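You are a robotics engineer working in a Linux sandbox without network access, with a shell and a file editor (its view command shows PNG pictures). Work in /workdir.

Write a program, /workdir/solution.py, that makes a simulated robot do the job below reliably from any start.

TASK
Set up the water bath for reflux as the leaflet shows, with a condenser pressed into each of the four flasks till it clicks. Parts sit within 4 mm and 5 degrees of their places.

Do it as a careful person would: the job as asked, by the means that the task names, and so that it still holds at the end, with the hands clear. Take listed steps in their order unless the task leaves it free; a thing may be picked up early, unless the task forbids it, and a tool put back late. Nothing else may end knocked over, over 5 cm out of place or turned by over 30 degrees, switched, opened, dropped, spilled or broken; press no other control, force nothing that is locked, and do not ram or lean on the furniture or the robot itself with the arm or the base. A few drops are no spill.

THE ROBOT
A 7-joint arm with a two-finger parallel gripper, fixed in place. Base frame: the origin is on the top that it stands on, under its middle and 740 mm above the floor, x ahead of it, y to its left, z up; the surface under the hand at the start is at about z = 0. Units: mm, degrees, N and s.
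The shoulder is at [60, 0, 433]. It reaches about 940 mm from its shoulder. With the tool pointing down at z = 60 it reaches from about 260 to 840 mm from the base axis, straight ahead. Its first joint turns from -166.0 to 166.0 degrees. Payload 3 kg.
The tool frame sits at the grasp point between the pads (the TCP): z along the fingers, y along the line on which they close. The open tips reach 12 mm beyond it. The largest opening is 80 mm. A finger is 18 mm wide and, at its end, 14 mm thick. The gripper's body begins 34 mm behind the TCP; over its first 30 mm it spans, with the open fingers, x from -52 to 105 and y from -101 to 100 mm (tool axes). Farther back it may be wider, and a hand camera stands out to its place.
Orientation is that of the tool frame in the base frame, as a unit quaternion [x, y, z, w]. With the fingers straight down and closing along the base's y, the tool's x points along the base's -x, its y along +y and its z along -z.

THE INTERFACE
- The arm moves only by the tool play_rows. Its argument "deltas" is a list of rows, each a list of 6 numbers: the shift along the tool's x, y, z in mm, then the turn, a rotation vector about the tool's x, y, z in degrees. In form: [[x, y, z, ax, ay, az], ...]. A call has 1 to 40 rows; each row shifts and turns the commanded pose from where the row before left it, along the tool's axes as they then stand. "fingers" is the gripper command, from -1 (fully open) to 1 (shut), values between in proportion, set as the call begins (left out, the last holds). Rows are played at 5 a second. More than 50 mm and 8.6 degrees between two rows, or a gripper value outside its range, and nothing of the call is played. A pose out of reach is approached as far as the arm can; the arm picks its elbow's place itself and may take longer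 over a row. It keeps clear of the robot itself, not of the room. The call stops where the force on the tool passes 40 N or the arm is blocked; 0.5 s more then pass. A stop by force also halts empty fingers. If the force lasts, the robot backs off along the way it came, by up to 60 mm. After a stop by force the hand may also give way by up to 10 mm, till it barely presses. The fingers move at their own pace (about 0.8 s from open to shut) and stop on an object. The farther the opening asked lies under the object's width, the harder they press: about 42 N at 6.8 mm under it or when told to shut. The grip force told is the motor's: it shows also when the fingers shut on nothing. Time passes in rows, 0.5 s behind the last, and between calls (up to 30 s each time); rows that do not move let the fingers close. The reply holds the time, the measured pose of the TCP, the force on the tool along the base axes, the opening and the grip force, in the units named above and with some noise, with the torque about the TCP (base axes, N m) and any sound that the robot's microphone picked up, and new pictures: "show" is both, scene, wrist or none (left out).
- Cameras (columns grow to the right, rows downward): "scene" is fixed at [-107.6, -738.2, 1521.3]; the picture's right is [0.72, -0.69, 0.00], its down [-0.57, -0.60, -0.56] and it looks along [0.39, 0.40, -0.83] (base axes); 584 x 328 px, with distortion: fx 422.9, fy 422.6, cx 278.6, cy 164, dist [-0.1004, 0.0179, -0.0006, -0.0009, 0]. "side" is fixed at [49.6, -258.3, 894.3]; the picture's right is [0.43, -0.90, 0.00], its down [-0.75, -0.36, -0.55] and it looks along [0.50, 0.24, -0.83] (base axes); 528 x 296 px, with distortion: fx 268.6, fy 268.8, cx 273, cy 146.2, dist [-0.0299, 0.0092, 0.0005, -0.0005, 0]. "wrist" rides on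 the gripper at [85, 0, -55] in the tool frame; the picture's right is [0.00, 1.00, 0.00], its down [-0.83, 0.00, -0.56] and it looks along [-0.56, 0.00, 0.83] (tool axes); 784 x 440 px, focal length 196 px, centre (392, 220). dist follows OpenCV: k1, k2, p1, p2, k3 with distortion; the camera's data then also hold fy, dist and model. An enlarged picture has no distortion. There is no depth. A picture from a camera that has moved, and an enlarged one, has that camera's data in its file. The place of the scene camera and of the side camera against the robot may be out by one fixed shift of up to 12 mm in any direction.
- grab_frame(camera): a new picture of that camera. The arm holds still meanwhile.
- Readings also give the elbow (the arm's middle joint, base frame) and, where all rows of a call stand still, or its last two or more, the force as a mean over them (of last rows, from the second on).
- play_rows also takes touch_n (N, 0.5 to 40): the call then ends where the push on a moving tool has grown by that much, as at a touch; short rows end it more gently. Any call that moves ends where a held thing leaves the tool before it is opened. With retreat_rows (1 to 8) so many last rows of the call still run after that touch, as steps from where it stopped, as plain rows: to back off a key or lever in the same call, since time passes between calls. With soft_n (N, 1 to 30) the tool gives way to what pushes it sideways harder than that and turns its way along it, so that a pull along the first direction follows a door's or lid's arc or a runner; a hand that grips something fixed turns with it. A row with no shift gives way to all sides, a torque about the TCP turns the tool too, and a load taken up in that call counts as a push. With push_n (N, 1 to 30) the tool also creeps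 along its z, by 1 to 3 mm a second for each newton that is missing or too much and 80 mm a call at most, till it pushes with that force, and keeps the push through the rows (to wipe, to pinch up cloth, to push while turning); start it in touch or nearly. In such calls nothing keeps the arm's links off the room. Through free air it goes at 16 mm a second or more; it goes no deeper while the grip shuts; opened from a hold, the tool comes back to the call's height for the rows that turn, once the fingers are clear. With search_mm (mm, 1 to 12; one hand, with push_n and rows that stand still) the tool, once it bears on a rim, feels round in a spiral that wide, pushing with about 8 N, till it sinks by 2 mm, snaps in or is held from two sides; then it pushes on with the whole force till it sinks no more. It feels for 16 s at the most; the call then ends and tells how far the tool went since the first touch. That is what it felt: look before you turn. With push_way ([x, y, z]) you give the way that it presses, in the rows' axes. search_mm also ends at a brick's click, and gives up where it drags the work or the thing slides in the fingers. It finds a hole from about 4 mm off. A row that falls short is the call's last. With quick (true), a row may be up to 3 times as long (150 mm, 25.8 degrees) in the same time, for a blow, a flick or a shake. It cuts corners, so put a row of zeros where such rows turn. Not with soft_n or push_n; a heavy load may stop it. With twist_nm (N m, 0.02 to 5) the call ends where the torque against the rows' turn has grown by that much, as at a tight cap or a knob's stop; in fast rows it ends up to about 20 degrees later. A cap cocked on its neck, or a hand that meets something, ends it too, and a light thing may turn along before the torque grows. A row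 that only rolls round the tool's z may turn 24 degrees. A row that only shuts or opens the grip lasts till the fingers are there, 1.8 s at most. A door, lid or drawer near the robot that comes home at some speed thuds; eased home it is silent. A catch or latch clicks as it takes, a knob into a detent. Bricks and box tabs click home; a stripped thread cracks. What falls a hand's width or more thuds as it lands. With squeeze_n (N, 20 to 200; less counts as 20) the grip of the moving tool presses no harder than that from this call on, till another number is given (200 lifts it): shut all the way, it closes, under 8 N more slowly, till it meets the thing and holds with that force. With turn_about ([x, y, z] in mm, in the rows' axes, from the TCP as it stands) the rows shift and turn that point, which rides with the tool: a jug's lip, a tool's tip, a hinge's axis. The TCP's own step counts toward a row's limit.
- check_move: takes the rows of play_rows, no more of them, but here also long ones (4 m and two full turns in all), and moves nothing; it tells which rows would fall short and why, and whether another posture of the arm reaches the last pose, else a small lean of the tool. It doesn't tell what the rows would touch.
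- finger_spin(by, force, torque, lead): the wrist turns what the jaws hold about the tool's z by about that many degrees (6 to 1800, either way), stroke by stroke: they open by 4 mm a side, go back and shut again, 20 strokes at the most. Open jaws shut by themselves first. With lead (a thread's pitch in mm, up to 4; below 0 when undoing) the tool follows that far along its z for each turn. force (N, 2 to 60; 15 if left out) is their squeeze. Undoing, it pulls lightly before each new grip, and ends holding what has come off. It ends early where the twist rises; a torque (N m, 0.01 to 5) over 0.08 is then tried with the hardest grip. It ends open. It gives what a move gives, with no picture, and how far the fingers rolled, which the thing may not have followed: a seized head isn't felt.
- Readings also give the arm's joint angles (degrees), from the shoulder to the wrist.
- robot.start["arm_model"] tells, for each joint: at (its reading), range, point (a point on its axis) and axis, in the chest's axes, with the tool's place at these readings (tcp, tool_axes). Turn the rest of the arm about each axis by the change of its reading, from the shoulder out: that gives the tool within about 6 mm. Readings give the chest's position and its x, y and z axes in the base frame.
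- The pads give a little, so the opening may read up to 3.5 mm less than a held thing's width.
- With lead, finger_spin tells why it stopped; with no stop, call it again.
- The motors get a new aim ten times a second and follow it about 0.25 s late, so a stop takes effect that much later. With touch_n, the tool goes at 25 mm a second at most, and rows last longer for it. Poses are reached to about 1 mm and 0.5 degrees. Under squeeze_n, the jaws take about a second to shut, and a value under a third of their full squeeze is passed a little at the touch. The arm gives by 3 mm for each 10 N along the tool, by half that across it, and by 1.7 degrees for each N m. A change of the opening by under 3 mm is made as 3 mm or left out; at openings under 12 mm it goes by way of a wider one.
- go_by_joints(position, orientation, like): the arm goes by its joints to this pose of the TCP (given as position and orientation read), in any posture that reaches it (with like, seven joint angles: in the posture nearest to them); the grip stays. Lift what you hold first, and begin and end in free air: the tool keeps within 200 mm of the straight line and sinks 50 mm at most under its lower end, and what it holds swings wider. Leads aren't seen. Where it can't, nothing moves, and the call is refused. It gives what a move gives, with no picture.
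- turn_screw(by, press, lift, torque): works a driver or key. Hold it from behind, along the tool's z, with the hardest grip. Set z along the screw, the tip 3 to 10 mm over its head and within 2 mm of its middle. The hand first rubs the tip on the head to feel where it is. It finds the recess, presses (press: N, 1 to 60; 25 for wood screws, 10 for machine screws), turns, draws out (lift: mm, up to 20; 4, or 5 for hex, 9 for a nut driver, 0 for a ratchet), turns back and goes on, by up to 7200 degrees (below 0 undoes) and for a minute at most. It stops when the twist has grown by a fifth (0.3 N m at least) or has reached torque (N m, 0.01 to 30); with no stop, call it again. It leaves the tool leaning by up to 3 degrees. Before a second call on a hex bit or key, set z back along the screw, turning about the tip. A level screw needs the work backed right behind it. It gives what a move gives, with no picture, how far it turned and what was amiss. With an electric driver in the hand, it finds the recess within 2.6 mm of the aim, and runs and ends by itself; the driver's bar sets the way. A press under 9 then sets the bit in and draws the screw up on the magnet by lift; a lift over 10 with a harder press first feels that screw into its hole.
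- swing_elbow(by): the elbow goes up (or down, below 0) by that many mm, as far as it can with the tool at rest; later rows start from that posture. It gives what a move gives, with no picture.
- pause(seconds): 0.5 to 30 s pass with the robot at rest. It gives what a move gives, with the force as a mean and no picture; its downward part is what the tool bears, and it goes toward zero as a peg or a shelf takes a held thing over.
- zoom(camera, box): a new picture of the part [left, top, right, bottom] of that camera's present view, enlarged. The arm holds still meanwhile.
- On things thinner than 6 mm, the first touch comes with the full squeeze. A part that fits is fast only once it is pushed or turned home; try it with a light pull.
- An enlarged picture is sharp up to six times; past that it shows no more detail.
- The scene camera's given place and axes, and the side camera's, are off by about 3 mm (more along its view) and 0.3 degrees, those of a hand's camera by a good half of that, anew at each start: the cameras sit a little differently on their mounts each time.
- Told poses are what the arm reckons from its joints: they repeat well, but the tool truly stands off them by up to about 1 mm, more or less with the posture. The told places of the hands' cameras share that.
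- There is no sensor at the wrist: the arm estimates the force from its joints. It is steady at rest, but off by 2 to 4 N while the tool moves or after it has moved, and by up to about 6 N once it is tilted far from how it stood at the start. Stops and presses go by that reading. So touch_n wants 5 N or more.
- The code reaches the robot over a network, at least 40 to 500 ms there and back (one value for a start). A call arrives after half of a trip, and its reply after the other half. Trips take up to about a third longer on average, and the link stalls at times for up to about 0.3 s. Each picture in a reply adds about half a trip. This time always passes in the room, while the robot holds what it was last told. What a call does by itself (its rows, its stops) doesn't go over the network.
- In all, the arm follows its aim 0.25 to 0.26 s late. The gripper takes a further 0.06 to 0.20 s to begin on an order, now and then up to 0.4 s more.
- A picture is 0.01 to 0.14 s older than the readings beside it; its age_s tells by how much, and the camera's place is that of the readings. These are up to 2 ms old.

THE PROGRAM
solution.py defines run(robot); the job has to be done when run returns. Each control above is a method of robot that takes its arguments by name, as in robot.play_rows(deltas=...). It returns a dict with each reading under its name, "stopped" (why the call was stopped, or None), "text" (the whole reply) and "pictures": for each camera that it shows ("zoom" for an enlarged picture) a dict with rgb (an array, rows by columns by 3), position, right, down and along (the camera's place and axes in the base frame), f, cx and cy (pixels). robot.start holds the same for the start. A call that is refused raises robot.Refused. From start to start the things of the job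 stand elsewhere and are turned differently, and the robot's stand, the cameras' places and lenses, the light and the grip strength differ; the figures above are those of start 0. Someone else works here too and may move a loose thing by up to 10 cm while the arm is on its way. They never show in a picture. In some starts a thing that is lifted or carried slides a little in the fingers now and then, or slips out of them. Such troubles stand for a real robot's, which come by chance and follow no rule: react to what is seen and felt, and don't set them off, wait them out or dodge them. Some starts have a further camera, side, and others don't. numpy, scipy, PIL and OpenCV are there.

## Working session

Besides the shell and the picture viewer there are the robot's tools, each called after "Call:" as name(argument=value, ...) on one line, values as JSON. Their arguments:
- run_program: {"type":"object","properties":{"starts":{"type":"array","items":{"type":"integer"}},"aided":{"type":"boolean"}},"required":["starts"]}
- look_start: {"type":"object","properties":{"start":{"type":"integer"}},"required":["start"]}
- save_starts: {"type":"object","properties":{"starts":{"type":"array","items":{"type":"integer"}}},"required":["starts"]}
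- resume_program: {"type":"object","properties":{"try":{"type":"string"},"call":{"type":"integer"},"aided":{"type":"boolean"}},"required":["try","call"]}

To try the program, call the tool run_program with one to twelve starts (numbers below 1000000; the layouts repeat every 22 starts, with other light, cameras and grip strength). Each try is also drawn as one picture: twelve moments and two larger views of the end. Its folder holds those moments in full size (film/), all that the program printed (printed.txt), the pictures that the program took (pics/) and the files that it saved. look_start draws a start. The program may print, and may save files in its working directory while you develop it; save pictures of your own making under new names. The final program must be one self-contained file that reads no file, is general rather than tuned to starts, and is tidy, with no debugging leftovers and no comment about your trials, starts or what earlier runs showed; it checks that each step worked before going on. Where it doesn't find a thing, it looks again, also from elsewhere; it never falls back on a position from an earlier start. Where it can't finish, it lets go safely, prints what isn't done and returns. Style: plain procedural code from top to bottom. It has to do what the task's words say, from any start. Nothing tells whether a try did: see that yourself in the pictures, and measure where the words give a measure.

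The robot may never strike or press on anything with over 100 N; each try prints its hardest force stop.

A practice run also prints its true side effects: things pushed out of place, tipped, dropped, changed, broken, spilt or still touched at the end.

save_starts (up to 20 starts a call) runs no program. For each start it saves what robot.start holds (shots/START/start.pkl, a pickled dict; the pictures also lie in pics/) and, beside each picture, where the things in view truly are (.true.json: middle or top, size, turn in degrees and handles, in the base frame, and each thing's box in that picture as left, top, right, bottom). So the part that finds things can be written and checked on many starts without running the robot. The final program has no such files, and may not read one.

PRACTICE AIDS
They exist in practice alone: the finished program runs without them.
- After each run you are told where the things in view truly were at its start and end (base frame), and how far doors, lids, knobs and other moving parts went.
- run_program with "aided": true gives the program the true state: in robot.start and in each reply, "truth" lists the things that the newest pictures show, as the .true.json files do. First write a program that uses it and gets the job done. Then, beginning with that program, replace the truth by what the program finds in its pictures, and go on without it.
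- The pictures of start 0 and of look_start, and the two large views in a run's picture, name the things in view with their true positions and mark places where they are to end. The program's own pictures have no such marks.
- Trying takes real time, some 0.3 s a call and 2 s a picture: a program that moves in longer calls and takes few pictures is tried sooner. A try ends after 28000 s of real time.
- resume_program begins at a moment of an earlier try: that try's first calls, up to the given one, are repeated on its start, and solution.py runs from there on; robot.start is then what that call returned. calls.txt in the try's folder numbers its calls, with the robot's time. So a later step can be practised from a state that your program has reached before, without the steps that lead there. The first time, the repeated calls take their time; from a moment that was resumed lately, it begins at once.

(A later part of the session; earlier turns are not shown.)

View /workdir/runs/039_start133/film.png

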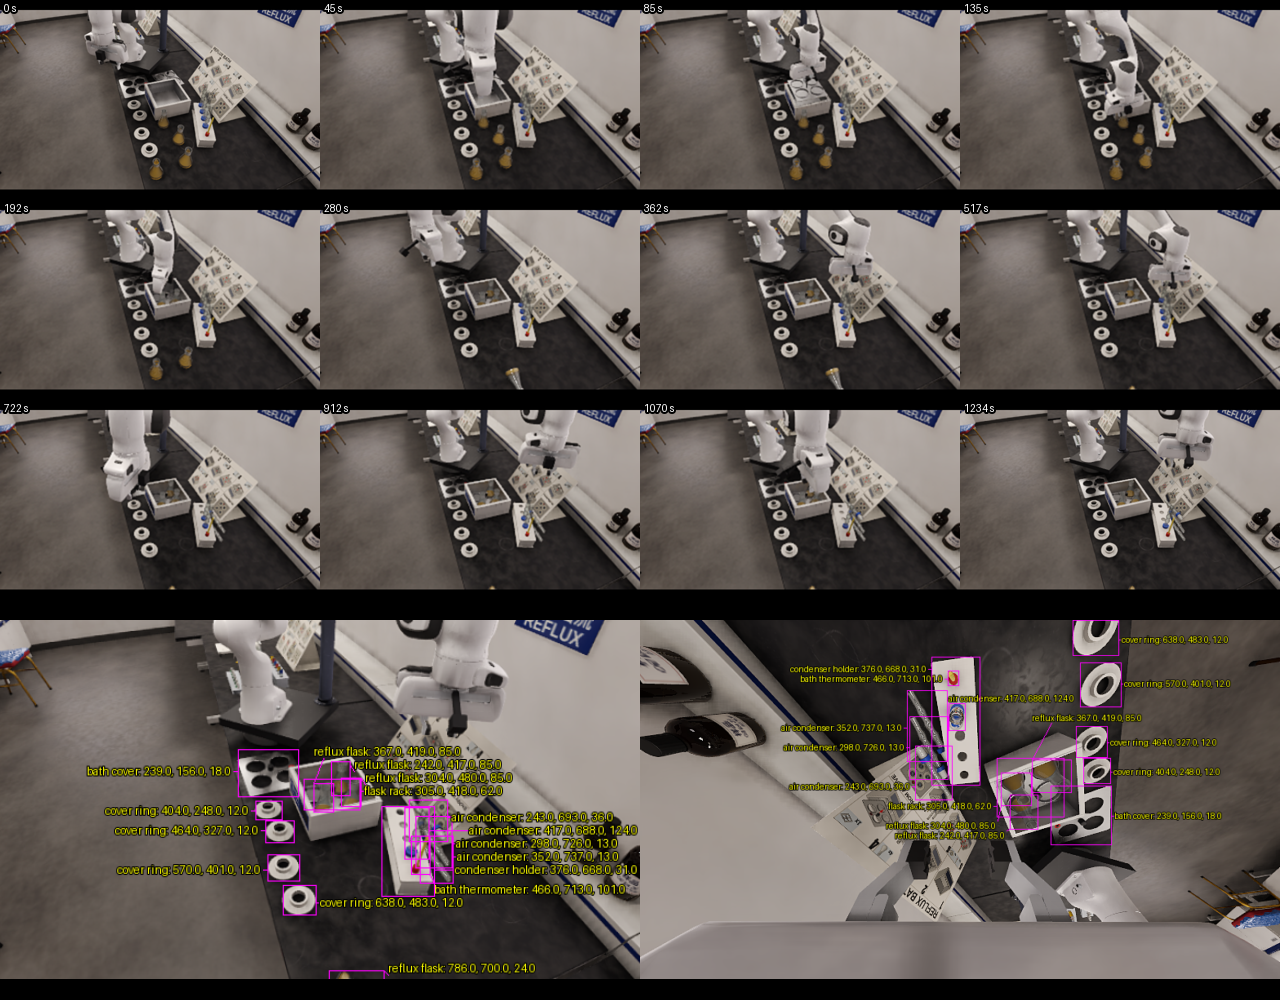

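View /workdir/runs/039_start126/film.png

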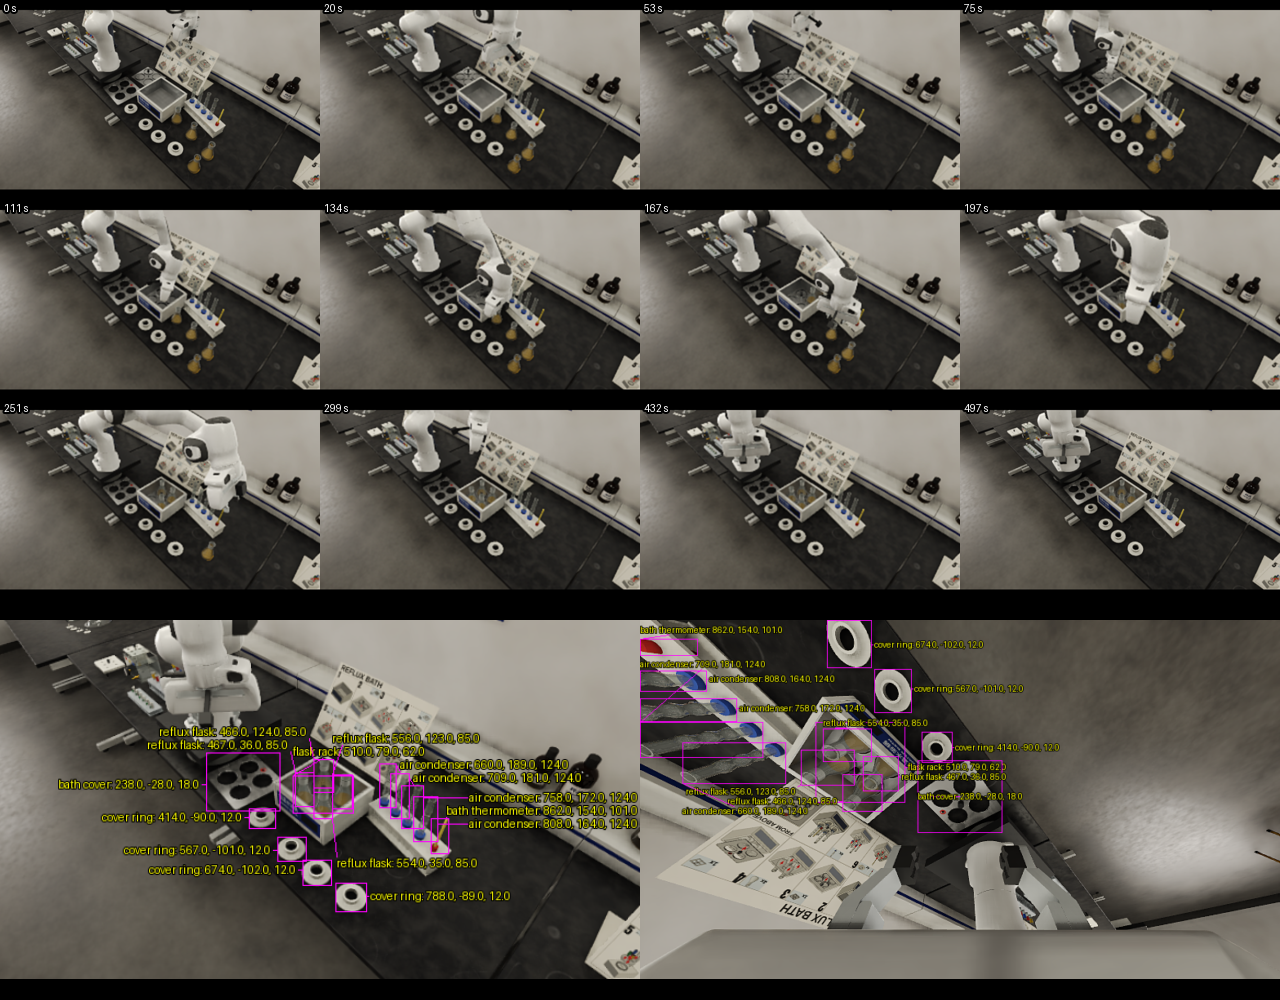

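```bash
cd /workdir; cat runs/039_start133/printed.txt; echo ----; cat runs/039_start126/printed.txt; ls runs/039_start133 runs/039_start126; wc -l dev/p*.py
```

```text
Stopped: a flask is not in place: it is not where it was. Not in place: 1 x flask, 1 x cover, 4 x ring, 1 x thermometer, 4 x condenser
----
Stopped: a cover is not in place: it is out of reach. Not in place: 1 x cover, 4 x ring, 1 x thermometer, 4 x condenser
runs/039_start126:
calls.txt
film
film.png
pics
printed.txt
solution.py

runs/039_start133:
calls.txt
film
film.png
pics
printed.txt
solution.py
  112 dev/p1_base.py
  461 dev/p2_vision.py
  186 dev/p3_arm.py
  343 dev/p3b_plan.py
  130 dev/p4_move.py
  120 dev/p5_stock.py
  505 dev/p6_job.py
 1857 total
```

```bash
cd /workdir && cat dev/p6_job.py
```

```text
# ---------------------------------------------------------------- moving one part

# For each kind: the height of its foot in the bath, the height over that at which it enters its
# seat, how far the hand sways it there, and how far from its height and from upright it may end.
SEATING = {"rack": dict(foot=26, entry=78, sway=1.5, rise=3, lean=1.5),
           "flask": dict(foot=30, entry=8, sway=0, rise=2.5, lean=3.5),
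           "cover": dict(foot=99, entry=5, sway=1.5, rise=1.5, lean=1),
           "ring": dict(foot=103.5, entry=4.5, sway=0, rise=2, lean=3.5),
           "thermometer": dict(foot=57, entry=52, sway=0, rise=18, lean=4.5),
           "condenser": dict(foot=114, entry=26, sway=0, rise=6, lean=3.5)}
MOUTH = 140.0                                # height of a flask's lip in the bath


def close_up(job, part):
    """An enlarged picture of a part."""
    return behind_others(job, snap(job, carry_points(part["place"], part_points(part["kind"]))), part)


def approach(job, part, choices):
    """Brings the open hand over a part by the first plan that the arm can follow, and looks at the
    part from there. Returns the plan."""
    kind = part["kind"]
    for plan in choices:
        note(job, "plan", grip=plan["grip"], want=plan["joints"])
        try:
            swing_to(job, plan["down"][0], plan["joints"])
        except Trouble:
            note(job, "refused", text=str(sys.exc_info()[1]))
            continue
        if in_reach(job, plan["down"][1:] + [plan["start"]] + plan["across"]):
            break
    else:
        raise OutOfReach("it is out of reach")
    glide(job, plan["down"][1:], fingers=1 - HOLD[kind]["gap"] / 40)
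    place, score, _ = locate(close_up(job, part), kind, part["place"])
    note(job, "hover", part, place=place, score=score)
    if score < 0.4 or apart(place, part["place"]) > 7:
        raise Trouble("it is not where it was")
    if kind not in ROUND:
        plan["grip"] = plan["grip"] + [wrap(yaw_of(place) - yaw_of(part["place"])), 0, 0, 0]
    part["place"] = place
    return plan


def is_held(job, part):
    return -5 < job["reply"]["finger_gap"] - HOLD[part["kind"]]["width"] < 4


def take(job, part, plan):
    """Grips a part. Returns its way to over its place in the bath."""
    pose = grip_poses(part["place"], [plan["grip"]])[0]
    glide(job, [raised(pose, STANDOFF), raised(pose, 35)], 100)
    pose[:3] += job["aim"][:3, 3] - job["tool"][:3, 3]
    if travel(job, [pose, pose], 25, touch_n=8) and job["pose"][2] > pose[2] + 3:
        raise Trouble("the hand has met something")
    part["hold"] = np.linalg.inv(job["tool"]) @ part["place"]
    part["hold"][1, 3] -= (part["hold"] @ [0, 0, plan["grip"][2], 1])[1]
    part.pop("slot", None)
    set_jaws(job, 0)
    note(job, "grip", part, place=job["tool"] @ part["hold"])
    if not is_held(job, part):
        raise Trouble("the jaws have not closed on it")
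    shift = np.r_[pose[:2] - plan["start"][:2], 0, pose[3] - plan["start"][3], 0]
    return [step + shift for step in plan["across"][:-2]] + plan["across"][-2:]


def look_in_hand(job, part):
    """Measures how a part sits in the hand. A fallen flask shows too little of itself for that."""
    part["place"] = job["tool"] @ part["hold"]
    if part["kind"] in FALLEN:
        return
    jaws = level_frame(*(job["tool"] @ [0, 0, PAD, 1])[:3], job["pose"][3])
    place, score, _ = locate_held(close_up(job, part), part["kind"], part["place"], jaws)
    note(job, "hand", part, place=place, score=score)
    if score > 0.45:
        part["place"], part["hold"] = place, np.linalg.inv(job["tool"]) @ place


def sight(job, thing):
    """Where a part that is already in the bath appears to be from here."""
    slack = [1.5, 1.5, 0, 0, 0, 0 if thing["kind"] in ROUND else 0.5]
    place, score, shown = fit(close_up(job, thing), thing["kind"], thing["place"], slack, 4)
    note(job, "sight", thing, place=place, score=score, shown=shown)
    return place if score > 0.6 and shown > 0.2 else thing["place"]


def moved_to(place, xy):
    return frame([*xy[:2], place[2, 3]], place[:3, :3])


def gates_of(job, part):
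    """The goal of the part in the hand, and what it has to pass on its way down: each gate is
    a frame and the height over it at which the part enters."""
    kind, home = part["kind"], part["home"]
    goal, entry = home, SEATING[kind]["entry"]
    if kind in ROUND:
        base = things_of(job, "rack" if kind == "flask" else "cover", True)[0]
        goal = (sight(job, base) if kind in ("flask", "ring") else base["place"]) @ np.linalg.inv(base["home"]) @ home
    if kind in ("flask", "condenser"):
        goal = moved_to(home, (goal[:, 3] + home[:, 3]) / 2)
    gates = [] if kind == "condenser" else [(goal, entry)]
    if kind in ("ring", "condenser"):
        flask = min(things_of(job, "flask", True), key=lambda flask: apart(flask["home"], home))
        gates.insert(0, (moved_to(home, sight(job, flask)[:, 3]), MOUTH - home[2, 3]))
    return goal, gates


def pose_for(job, part, goal):
    """The pose at which the part in the hand stands at a goal."""
    now, pose = job["tool"] @ part["hold"], job["pose"].copy()
    pose[4] += np.degrees(np.arcsin((now[:3, 2] - goal[:3, 2]) @ heading(pose[3])))
    if part["kind"] not in ROUND:
        pose[3] += wrap(yaw_of(goal) - yaw_of(now), 180)
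    pose[:3] += goal[:3, 3] - (tool_frame(pose) @ np.linalg.inv(job["aim"]) @ now)[:3, 3]
    return pose


def lower(job, part, gates, sway, touch=True):
    """Lowers the part in the hand through its gates, circling by `sway` mm at each, and on till it
    touches if that is asked. Returns how far over the last gate's frame it has stopped."""
    pose = pose_for(job, part, gates[0][0])
    glide(job, [at_height(pose, job["pose"][2]), raised(pose, gates[0][1] + 10)], 60)
    for goal, entry in gates:
        pose = pose_for(job, part, goal)
        note(job, "entry", part, place=job["tool"] @ part["hold"], goal=goal)
        stopped = travel(job, [raised(pose, entry + 3)], 20, touch_n=6)
        if not stopped and sway:
            heights = np.arange(entry + 3, entry - 6, -0.25)
            spiral = [raised(pose, z) + np.r_[sway * heading(45.0 * i), 0, 0] for i, z in enumerate(heights)]
            stopped = travel(job, spiral + [raised(pose, entry - 6)])
            if not stopped and part["kind"] not in ROUND:
                look_in_hand(job, part)
                stopped = lean_of(part["place"]) > 2
        elif not stopped:
            stopped = travel(job, [raised(pose, entry - 6)], 10, touch_n=6)
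        if stopped:
            break
    else:
        stopped = entry > 12 and travel(job, [raised(pose, 6)], 20, touch_n=6)
        if touch and not stopped:
            stopped = travel(job, [raised(pose, -8)], 8, touch_n=6)
    part["place"] = job["tool"] @ part["hold"]
    note(job, "down", part, place=part["place"], goal=goal, text=str(stopped), sway=sway, shoot=True)
    if not is_held(job, part):
        raise Trouble("it has slipped out")
    return part["place"][2, 3] - goal[2, 3]


def centre_flask(job, part, goal, free):
    """Lifts a condenser, with the flask that it has clicked into, to the pose `free` and sets it down at its goal."""
    glide(job, [free, free + np.r_[goal[:2, 3] - part["place"][:2, 3], 0, 0, 0]], 20)
    travel(job, [raised(job["pose"], -8)], 8, touch_n=6)
    part["place"] = goal
    note(job, "set", part, place=job["tool"] @ part["hold"], goal=goal, shoot=True)


def press_home(job, part, goal):
    """Presses a condenser down, step by step and without dragging its flask. Returns whether it has clicked."""
    start, rest, touched = job["pose"], job["reply"]["contact_force"][2], true_pose(job)
    for _ in range(24):
        if job["clicks"] or job["reply"]["contact_force"][2] - rest > 32:
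            break
        drift = (true_pose(job) - touched) * [0.8, 0.8, 0, 0, 0.8]
        stopped = travel(job, [raised(job["pose"] - drift, -1.2)] * 2)
        note(job, "press", part, place=job["tool"] @ part["hold"], goal=goal, clicks=job["clicks"], drift=drift)
        if stopped:
            break
    if job["clicks"]:
        part["clicked"] = True
        centre_flask(job, part, goal, raised(start, true_pose(job)[2] - touched[2] + 2.5))
    return job["clicks"] > 0


def seat(job, part):
    """Brings the part in the hand down into its place."""
    kind, hover = part["kind"], job["pose"][2]
    for attempt in range(5):
        job["clicks"] = 0
        look_in_hand(job, part)
        goal, gates = gates_of(job, part)
        short = lower(job, part, gates, SEATING[kind]["sway"] + 0.7 * attempt + 0.5 * (attempt > 0))
        if short < SEATING[kind]["rise"] + 0.4 * attempt and (kind != "condenser" or press_home(job, part, goal)):
            return
        glide(job, [at_height(job["pose"], hover)], 40)
    raise Trouble("it does not go into its place")


def sag_of(part, trail, stood):
    """How far the part in the hand has slid down since it was lifted."""
    return max(stood[2, 3] + FIRST_LIFT - (tool_frame(trail[0]) @ part["hold"])[2, 3], 0)


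def carry(job, part, way, trail, stood):
    """Frees the part in the hand gently, lifts it, looks at it and takes it across, higher by as
    much as it has slid. Notes each waypoint reached in `trail`."""
    sag = 0
    for i, pose in enumerate(way):
        if i == len(way) - 2:
            look_in_hand(job, part)
            if lean_of(part["place"]) > HOLD[part["kind"]]["lean"]:
                raise Trouble("it hangs askew")
            sag = sag_of(part, trail, stood)
            if sag > 4:
                glide(job, [raised(job["pose"], sag)], 80)
        if not np.allclose(pose, job["pose"]):
            glide(job, [raised(pose, sag * (sag > 4))], 40 if i < 3 else 130)
        trail.append(pose)


def put_back(job, part, trail, stood):
    """Takes the part in the hand back the way it came, or else sets it down where it is."""
    if len(trail) < 2 or not is_held(job, part):
        return
    origin = moved_to(stood, stood[:2, 3] + (trail[1] - trail[0])[:2])
    try:
        look_in_hand(job, part)
        sag = sag_of(part, trail, stood)
        way = [raised(pose, sag) for pose in trail[:1:-1]]
        glide(job, [at_height(job["pose"], max(job["pose"][2], trail[-1][2] + sag))] + way, 100)
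        for sway in (0, 1.5, 2.5):
            look_in_hand(job, part)
            if lower(job, part, [(origin, HOLD[part["kind"]]["free"] - 10)], sway) < 10:
                break
        part["place"] = origin
    except Trouble:
        if is_held(job, part):
            travel(job, [raised(job["pose"], -(job["tool"] @ part["hold"])[2, 3])], 25, touch_n=6)


def let_go(job, part):
    set_jaws(job, HOLD[part["kind"]]["gap"])
    glide(job, [raised(job["pose"], STANDOFF)], 80)


def rise(job):
    """Takes the hand up to where it clears everything, by the joints if the arm cannot follow a line."""
    if job["pose"][2] < HIGH:
        points, solids = hand_points(job["reply"]["finger_gap"]), solids_of(job["things"])
        ways = (way for way, _ in climb(job["pose"], job["joints"], points, solids) if way[-1][2] >= HIGH)
        way = next(ways, [at_height(job["pose"], HIGH)])
        if travel(job, way + way[-1:]):
            ahead = bearing(job["pose"])
            spot = SHOULDER + np.clip(radius_of(job["pose"]), 400, 700) * heading(ahead)
            pose = np.r_[spot[:2], HIGH + 40, ahead, 0]
            swing_to(job, pose, postures(pose[None])[0][0])


def move_part(job, part):
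    """Takes a part to its home and lets go of it there, or where it came from if that fails."""
    plan = approach(job, part, plans(job["things"], part, part["home"]))
    stood, trail = part["place"], []
    try:
        way = take(job, part, plan)
        if "clicked" in part:
            centre_flask(job, part, part["home"], raised(job["pose"], 2.5))
        else:
            carry(job, part, way, trail, stood)
            seat(job, part)
    except Trouble:
        note(job, "TROUBLE", part, text=str(sys.exc_info()[1]), shoot=True, whole=True)
        if "clicked" not in part:
            put_back(job, part, trail, stood)
        raise
    finally:
        let_go(job, part)


def inspect(job, part):
    """Checks that a part that has been let go sits in its place. Looks again from higher up before it doubts."""
    kind, home = part["kind"], part["home"]
    guess = moved_to(home, part["place"][:, 3])
    for look in range(2):
        if look:
            glide(job, [raised(job["pose"], 40)], 80)
        part["place"] = guess
        place, score, _ = (locate if kind == "thermometer" else locate_leaning)(close_up(job, part), kind, guess)
        note(job, "after", part, place=place, score=score, goal=home)
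        if score > 0.45:
            part["place"] = place
            low, upright = place[2, 3] - home[2, 3] < SEATING[kind]["rise"] + 1, lean_of(place) < SEATING[kind]["lean"]
            if low and upright and apart(place, home) < 3.7:
                part["place"] = level_frame(*place[:2, 3], home[2, 3], yaw_of(place))
                return
    raise Trouble("it does not sit in its place")


# ---------------------------------------------------------------- a flask that stands too far out

def free_shift(job, flask, condenser):
    """A shift along the bench, free for hand and flask, after which the flask can be taken."""
    others = [thing for thing in job["things"] if thing is not flask and thing is not condenser]
    foot, solids = flask["place"][:3, 3], solids_of(others)
    for radius in (815, 850):
        for aside in (0, 20, -20, 40, -40, 60, -60):
            shift = (radius - radius_of(foot)) / np.cos(np.radians(aside)) * heading(bearing(foot) + aside)
            room = clearance(part_points("flask") + np.linspace(foot, foot + shift, 12)[:, None], solids[1:])
            way = [job["pose"], job["pose"] + np.r_[shift, 0, 0]]
            if (room.min() > min(6, room[0] - 0.5) and passable(job["joints"], way, hand_points(20), solids, 6)
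                    and next(plans(others, dict(flask, place=frame(foot + shift)), flask["home"]), None)):
                return shift
    raise Trouble("there is no room to draw it into")


def tow(job, condenser, flask):
    """Sets the condenser in the hand into a flask's neck, short of the click, and draws the flask in."""
    hover = job["pose"]
    for sway in (0, 1.2, 1.9, 2.6):
        look_in_hand(job, condenser)
        goal = condenser["home"].copy()
        goal[:2, 3] += (sight(job, flask) - flask["place"])[:2, 3]
        if lower(job, condenser, [(goal, SEATING["condenser"]["entry"])], sway, touch=False) < 12:
            shift = free_shift(job, flask, condenser)
            end = job["pose"] + np.r_[shift, 0, 0]
            glide(job, [end, end - np.r_[3 * shift / np.linalg.norm(shift), 0, 0]], 40)
            note(job, "towed", condenser, shoot=True, whole=True, shift=shift)
            flask["place"] = frame(flask["place"][:3, 3] + shift)
            glide(job, [raised(job["pose"], 30)], 20)
            note(job, "out", condenser, shoot=True, whole=True)
            glide(job, [at_height(job["pose"], hover[2]), hover], 80)
            return
        glide(job, [at_height(job["pose"], hover[2])], 40)
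    raise Trouble("no condenser goes into its neck")


def borrow_condenser(job, goal, use, flask):
    """Takes a condenser to over a goal, does `use` with it to a flask, and puts it back in its holder."""
    condenser = handiest(job, "condenser")
    condenser["home"] = goal
    condenser["failures"] += 1
    plan = approach(job, condenser, plans(job["things"], condenser, goal))
    stood, trail = condenser["place"], []
    try:
        carry(job, condenser, take(job, condenser, plan), trail, stood)
        use(job, condenser, flask)
        condenser["failures"] = 0
    finally:
        put_back(job, condenser, trail, stood)
        let_go(job, condenser)


def draw_nearer(job, flask):
    """Fetches a flask with the help of a condenser, whose top the arm still reaches out there."""
    foot = flask["place"][:3, 3]
    lean = np.clip((radius_of(foot) - 925) / 2.3, 0, 9)
    mouth = frame(foot + [0, 0, 100], turn(2, bearing(foot)) @ turn(1, -lean))
    borrow_condenser(job, mouth @ level_frame(0, 0, -16), tow, flask)


# ---------------------------------------------------------------- a flask that has fallen over

def fallen_near(job, point, slant):
    """Looks at the bench round a point. Returns the frame of a flask that lies there, or None."""
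    view(job, point, slant)
    picture = snap(job, patch(point, 220))
    take_stock(job, picture, point, 240)
    for place, score, shown in detect_fallen(behind_others(job, picture, None), point, 240):
        note(job, "fallen", place=place, score=score, shown=shown)
        if score > 0.58 and shown > 0.7 and not in_bath(job, place @ level_frame(0, 0, 55)):
            return place
    return None


def find_fallen(job, likely):
    """Searches for a flask on its side, round some likely points first, and then looks straight down on it."""
    for point in [*likely, *carry_points(job["bath"], BENCH)]:
        try:
            place = fallen_near(job, point, 12)
            if place is not None:
                closer = fallen_near(job, (place @ [0, 0, 55, 1])[:3] * [1, 1, 0], 0)
                return place if closer is None else closer
        except Trouble:
            continue
    raise Trouble("none was found")


def shift_fallen(job, place):
    """Takes a fallen flask by its neck, or else by its belly, and sets it down better. Returns its new frame."""
    spots = [(place @ [0, 0, 55, 1])[:3] * [1, 1, 0], *job["spots"]]
    for kind in FALLEN:
        flask = new_thing(kind, place)
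        try:
            plan = approach(job, flask, righting_plans(job["things"], flask, spots))
            break
        except OutOfReach:
            continue
    else:
        raise OutOfReach("it has fallen over where the hand cannot take it")
    stood, trail = flask["place"], []
    try:
        carry(job, flask, take(job, flask, plan), trail, stood)
        lower(job, flask, [(plan["goal"], 6)], 0)
    except Trouble:
        note(job, "TROUBLE", flask, text=str(sys.exc_info()[1]), shoot=True, whole=True)
        put_back(job, flask, trail, stood)
        raise
    finally:
        let_go(job, flask)
    return plan["goal"]


def push(job, condenser, flask):
    """Pushes a fallen flask into the open with the foot of the condenser in the hand."""
    look_in_hand(job, condenser)
    others = [thing for thing in job["things"] if thing is not condenser]
    way = push_way(others, flask["place"], job["bath"], condenser["hold"], job["pose"], job["joints"])
    if way is None or not in_reach(job, way):
        raise Trouble("it has fallen over where it can be neither taken nor pushed")
    over, start, end, eased, _, hover = way
    note(job, "push", start=start, end=end)
    glide(job, [over, raised(start, 70)], 130)
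    if not travel(job, [start], 25, touch_n=8):
        note(job, "rod", condenser, place=job["tool"] @ condenser["hold"], shoot=True, whole=True)
        travel(job, [end], 25, touch_n=8)
        note(job, "rod", condenser, place=job["tool"] @ condenser["hold"], shoot=True, whole=True)
        glide(job, [job["pose"] + eased - end], 25)
    glide(job, [at_height(job["pose"], hover[2]), hover], 100)


def stand_up(job):
    """Finds a flask that has fallen over and stands it on the bench again."""
    likely = job["spots"][::-1]
    for _ in range(6):
        place = find_fallen(job, likely)
        try:
            place = shift_fallen(job, place)
        except OutOfReach:
            borrow_condenser(job, job["bath"] @ level_frame(0, 0, MOUTH + 20), push, new_thing("flask", place))
        rise(job)
        if lean_of(place) < 45:
            job["things"].append(new_thing("flask", place))
            return
        likely = [place[:3, 3] * [1, 1, 0]]


# ---------------------------------------------------------------- the job

STEPS = [("rack", 1), ("flask", 4), ("cover", 1), ("ring", 4), ("thermometer", 1), ("condenser", 4)]


def handiest(job, kind):
    """The waiting part of a kind that has given least trouble and is easiest to reach."""
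    parts = things_of(job, kind, False)
    if not parts:
        raise Trouble("none was found")
    return min(parts, key=lambda part: (part["failures"], abs(radius_of(part["place"][:3, 3]) - 520)))


def install(job, kind, home):
    """Takes a waiting part of a kind to its place in the bath."""
    part = why = None
    for attempt in range(7):
        try:
            rise(job)
            if kind == "flask" and part and isinstance(why, OutOfReach) and radius_of(part["place"][:3, 3]) > 860:
                draw_nearer(job, part)
                rise(job)
            if part is None or not in_bath(job, part["place"]):
                part = None
                look_round(job, 24 + 6 * (attempt % 3))
                if kind == "flask" and not things_of(job, kind, False):
                    stand_up(job)
                look_at(job, handiest(job, kind)["place"][:3, 3] * [1, 1, 0])
                part = handiest(job, kind)
                if not part["failures"]:
                    job["spots"].append(part["place"][:3, 3] * [1, 1, 0])
            part["home"] = home
            move_part(job, part)
            inspect(job, part)
            part["done"] = True
            return
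        except Trouble as trouble:
            note(job, "TROUBLE", text=str(trouble))
            why = trouble
            if part:
                part["failures"] += 1
    raise Trouble(f"a {kind} is not in place: {why}")


def set_up(job):
    """Goes through the leaflet's steps, the farthest seats first."""
    seats = sorted(SEATS, key=lambda seat: -radius_of(carry_points(job["bath"], [(*seat, 0)])[0]))
    for kind, count in STEPS:
        spots = seats if count == 4 else [PORT if kind == "thermometer" else (0, 0)]
        for spot in spots:
            install(job, kind, job["bath"] @ level_frame(*spot, SEATING[kind]["foot"]))


def run(robot):
    first = robot.start["pictures"]["wrist"]
    job = {"robot": robot, "mount": np.eye(4), "bloom": 0.6, "white": white_of(first["rgb"]), "clicks": 0,
           "things": [], "spots": []}
    job["lens"] = develop(first, job["white"])
    heed(job, robot.start)
    job["pose"], job["aim"] = true_pose(job), job["tool"]
    try:
        glide(job, [at_height(job["pose"], HIGH)])
        find_bath(job)
        set_up(job)
    except Trouble as trouble:
        left = [(kind, count - len(things_of(job, kind, True))) for kind, count in STEPS]
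        print(f"Stopped: {trouble}. Not in place:", ", ".join(f"{count} x {kind}" for kind, count in left if count))
    try:
        rise(job)
    except Trouble as trouble:
        print(f"The hand could not be raised clear: {trouble}")
```

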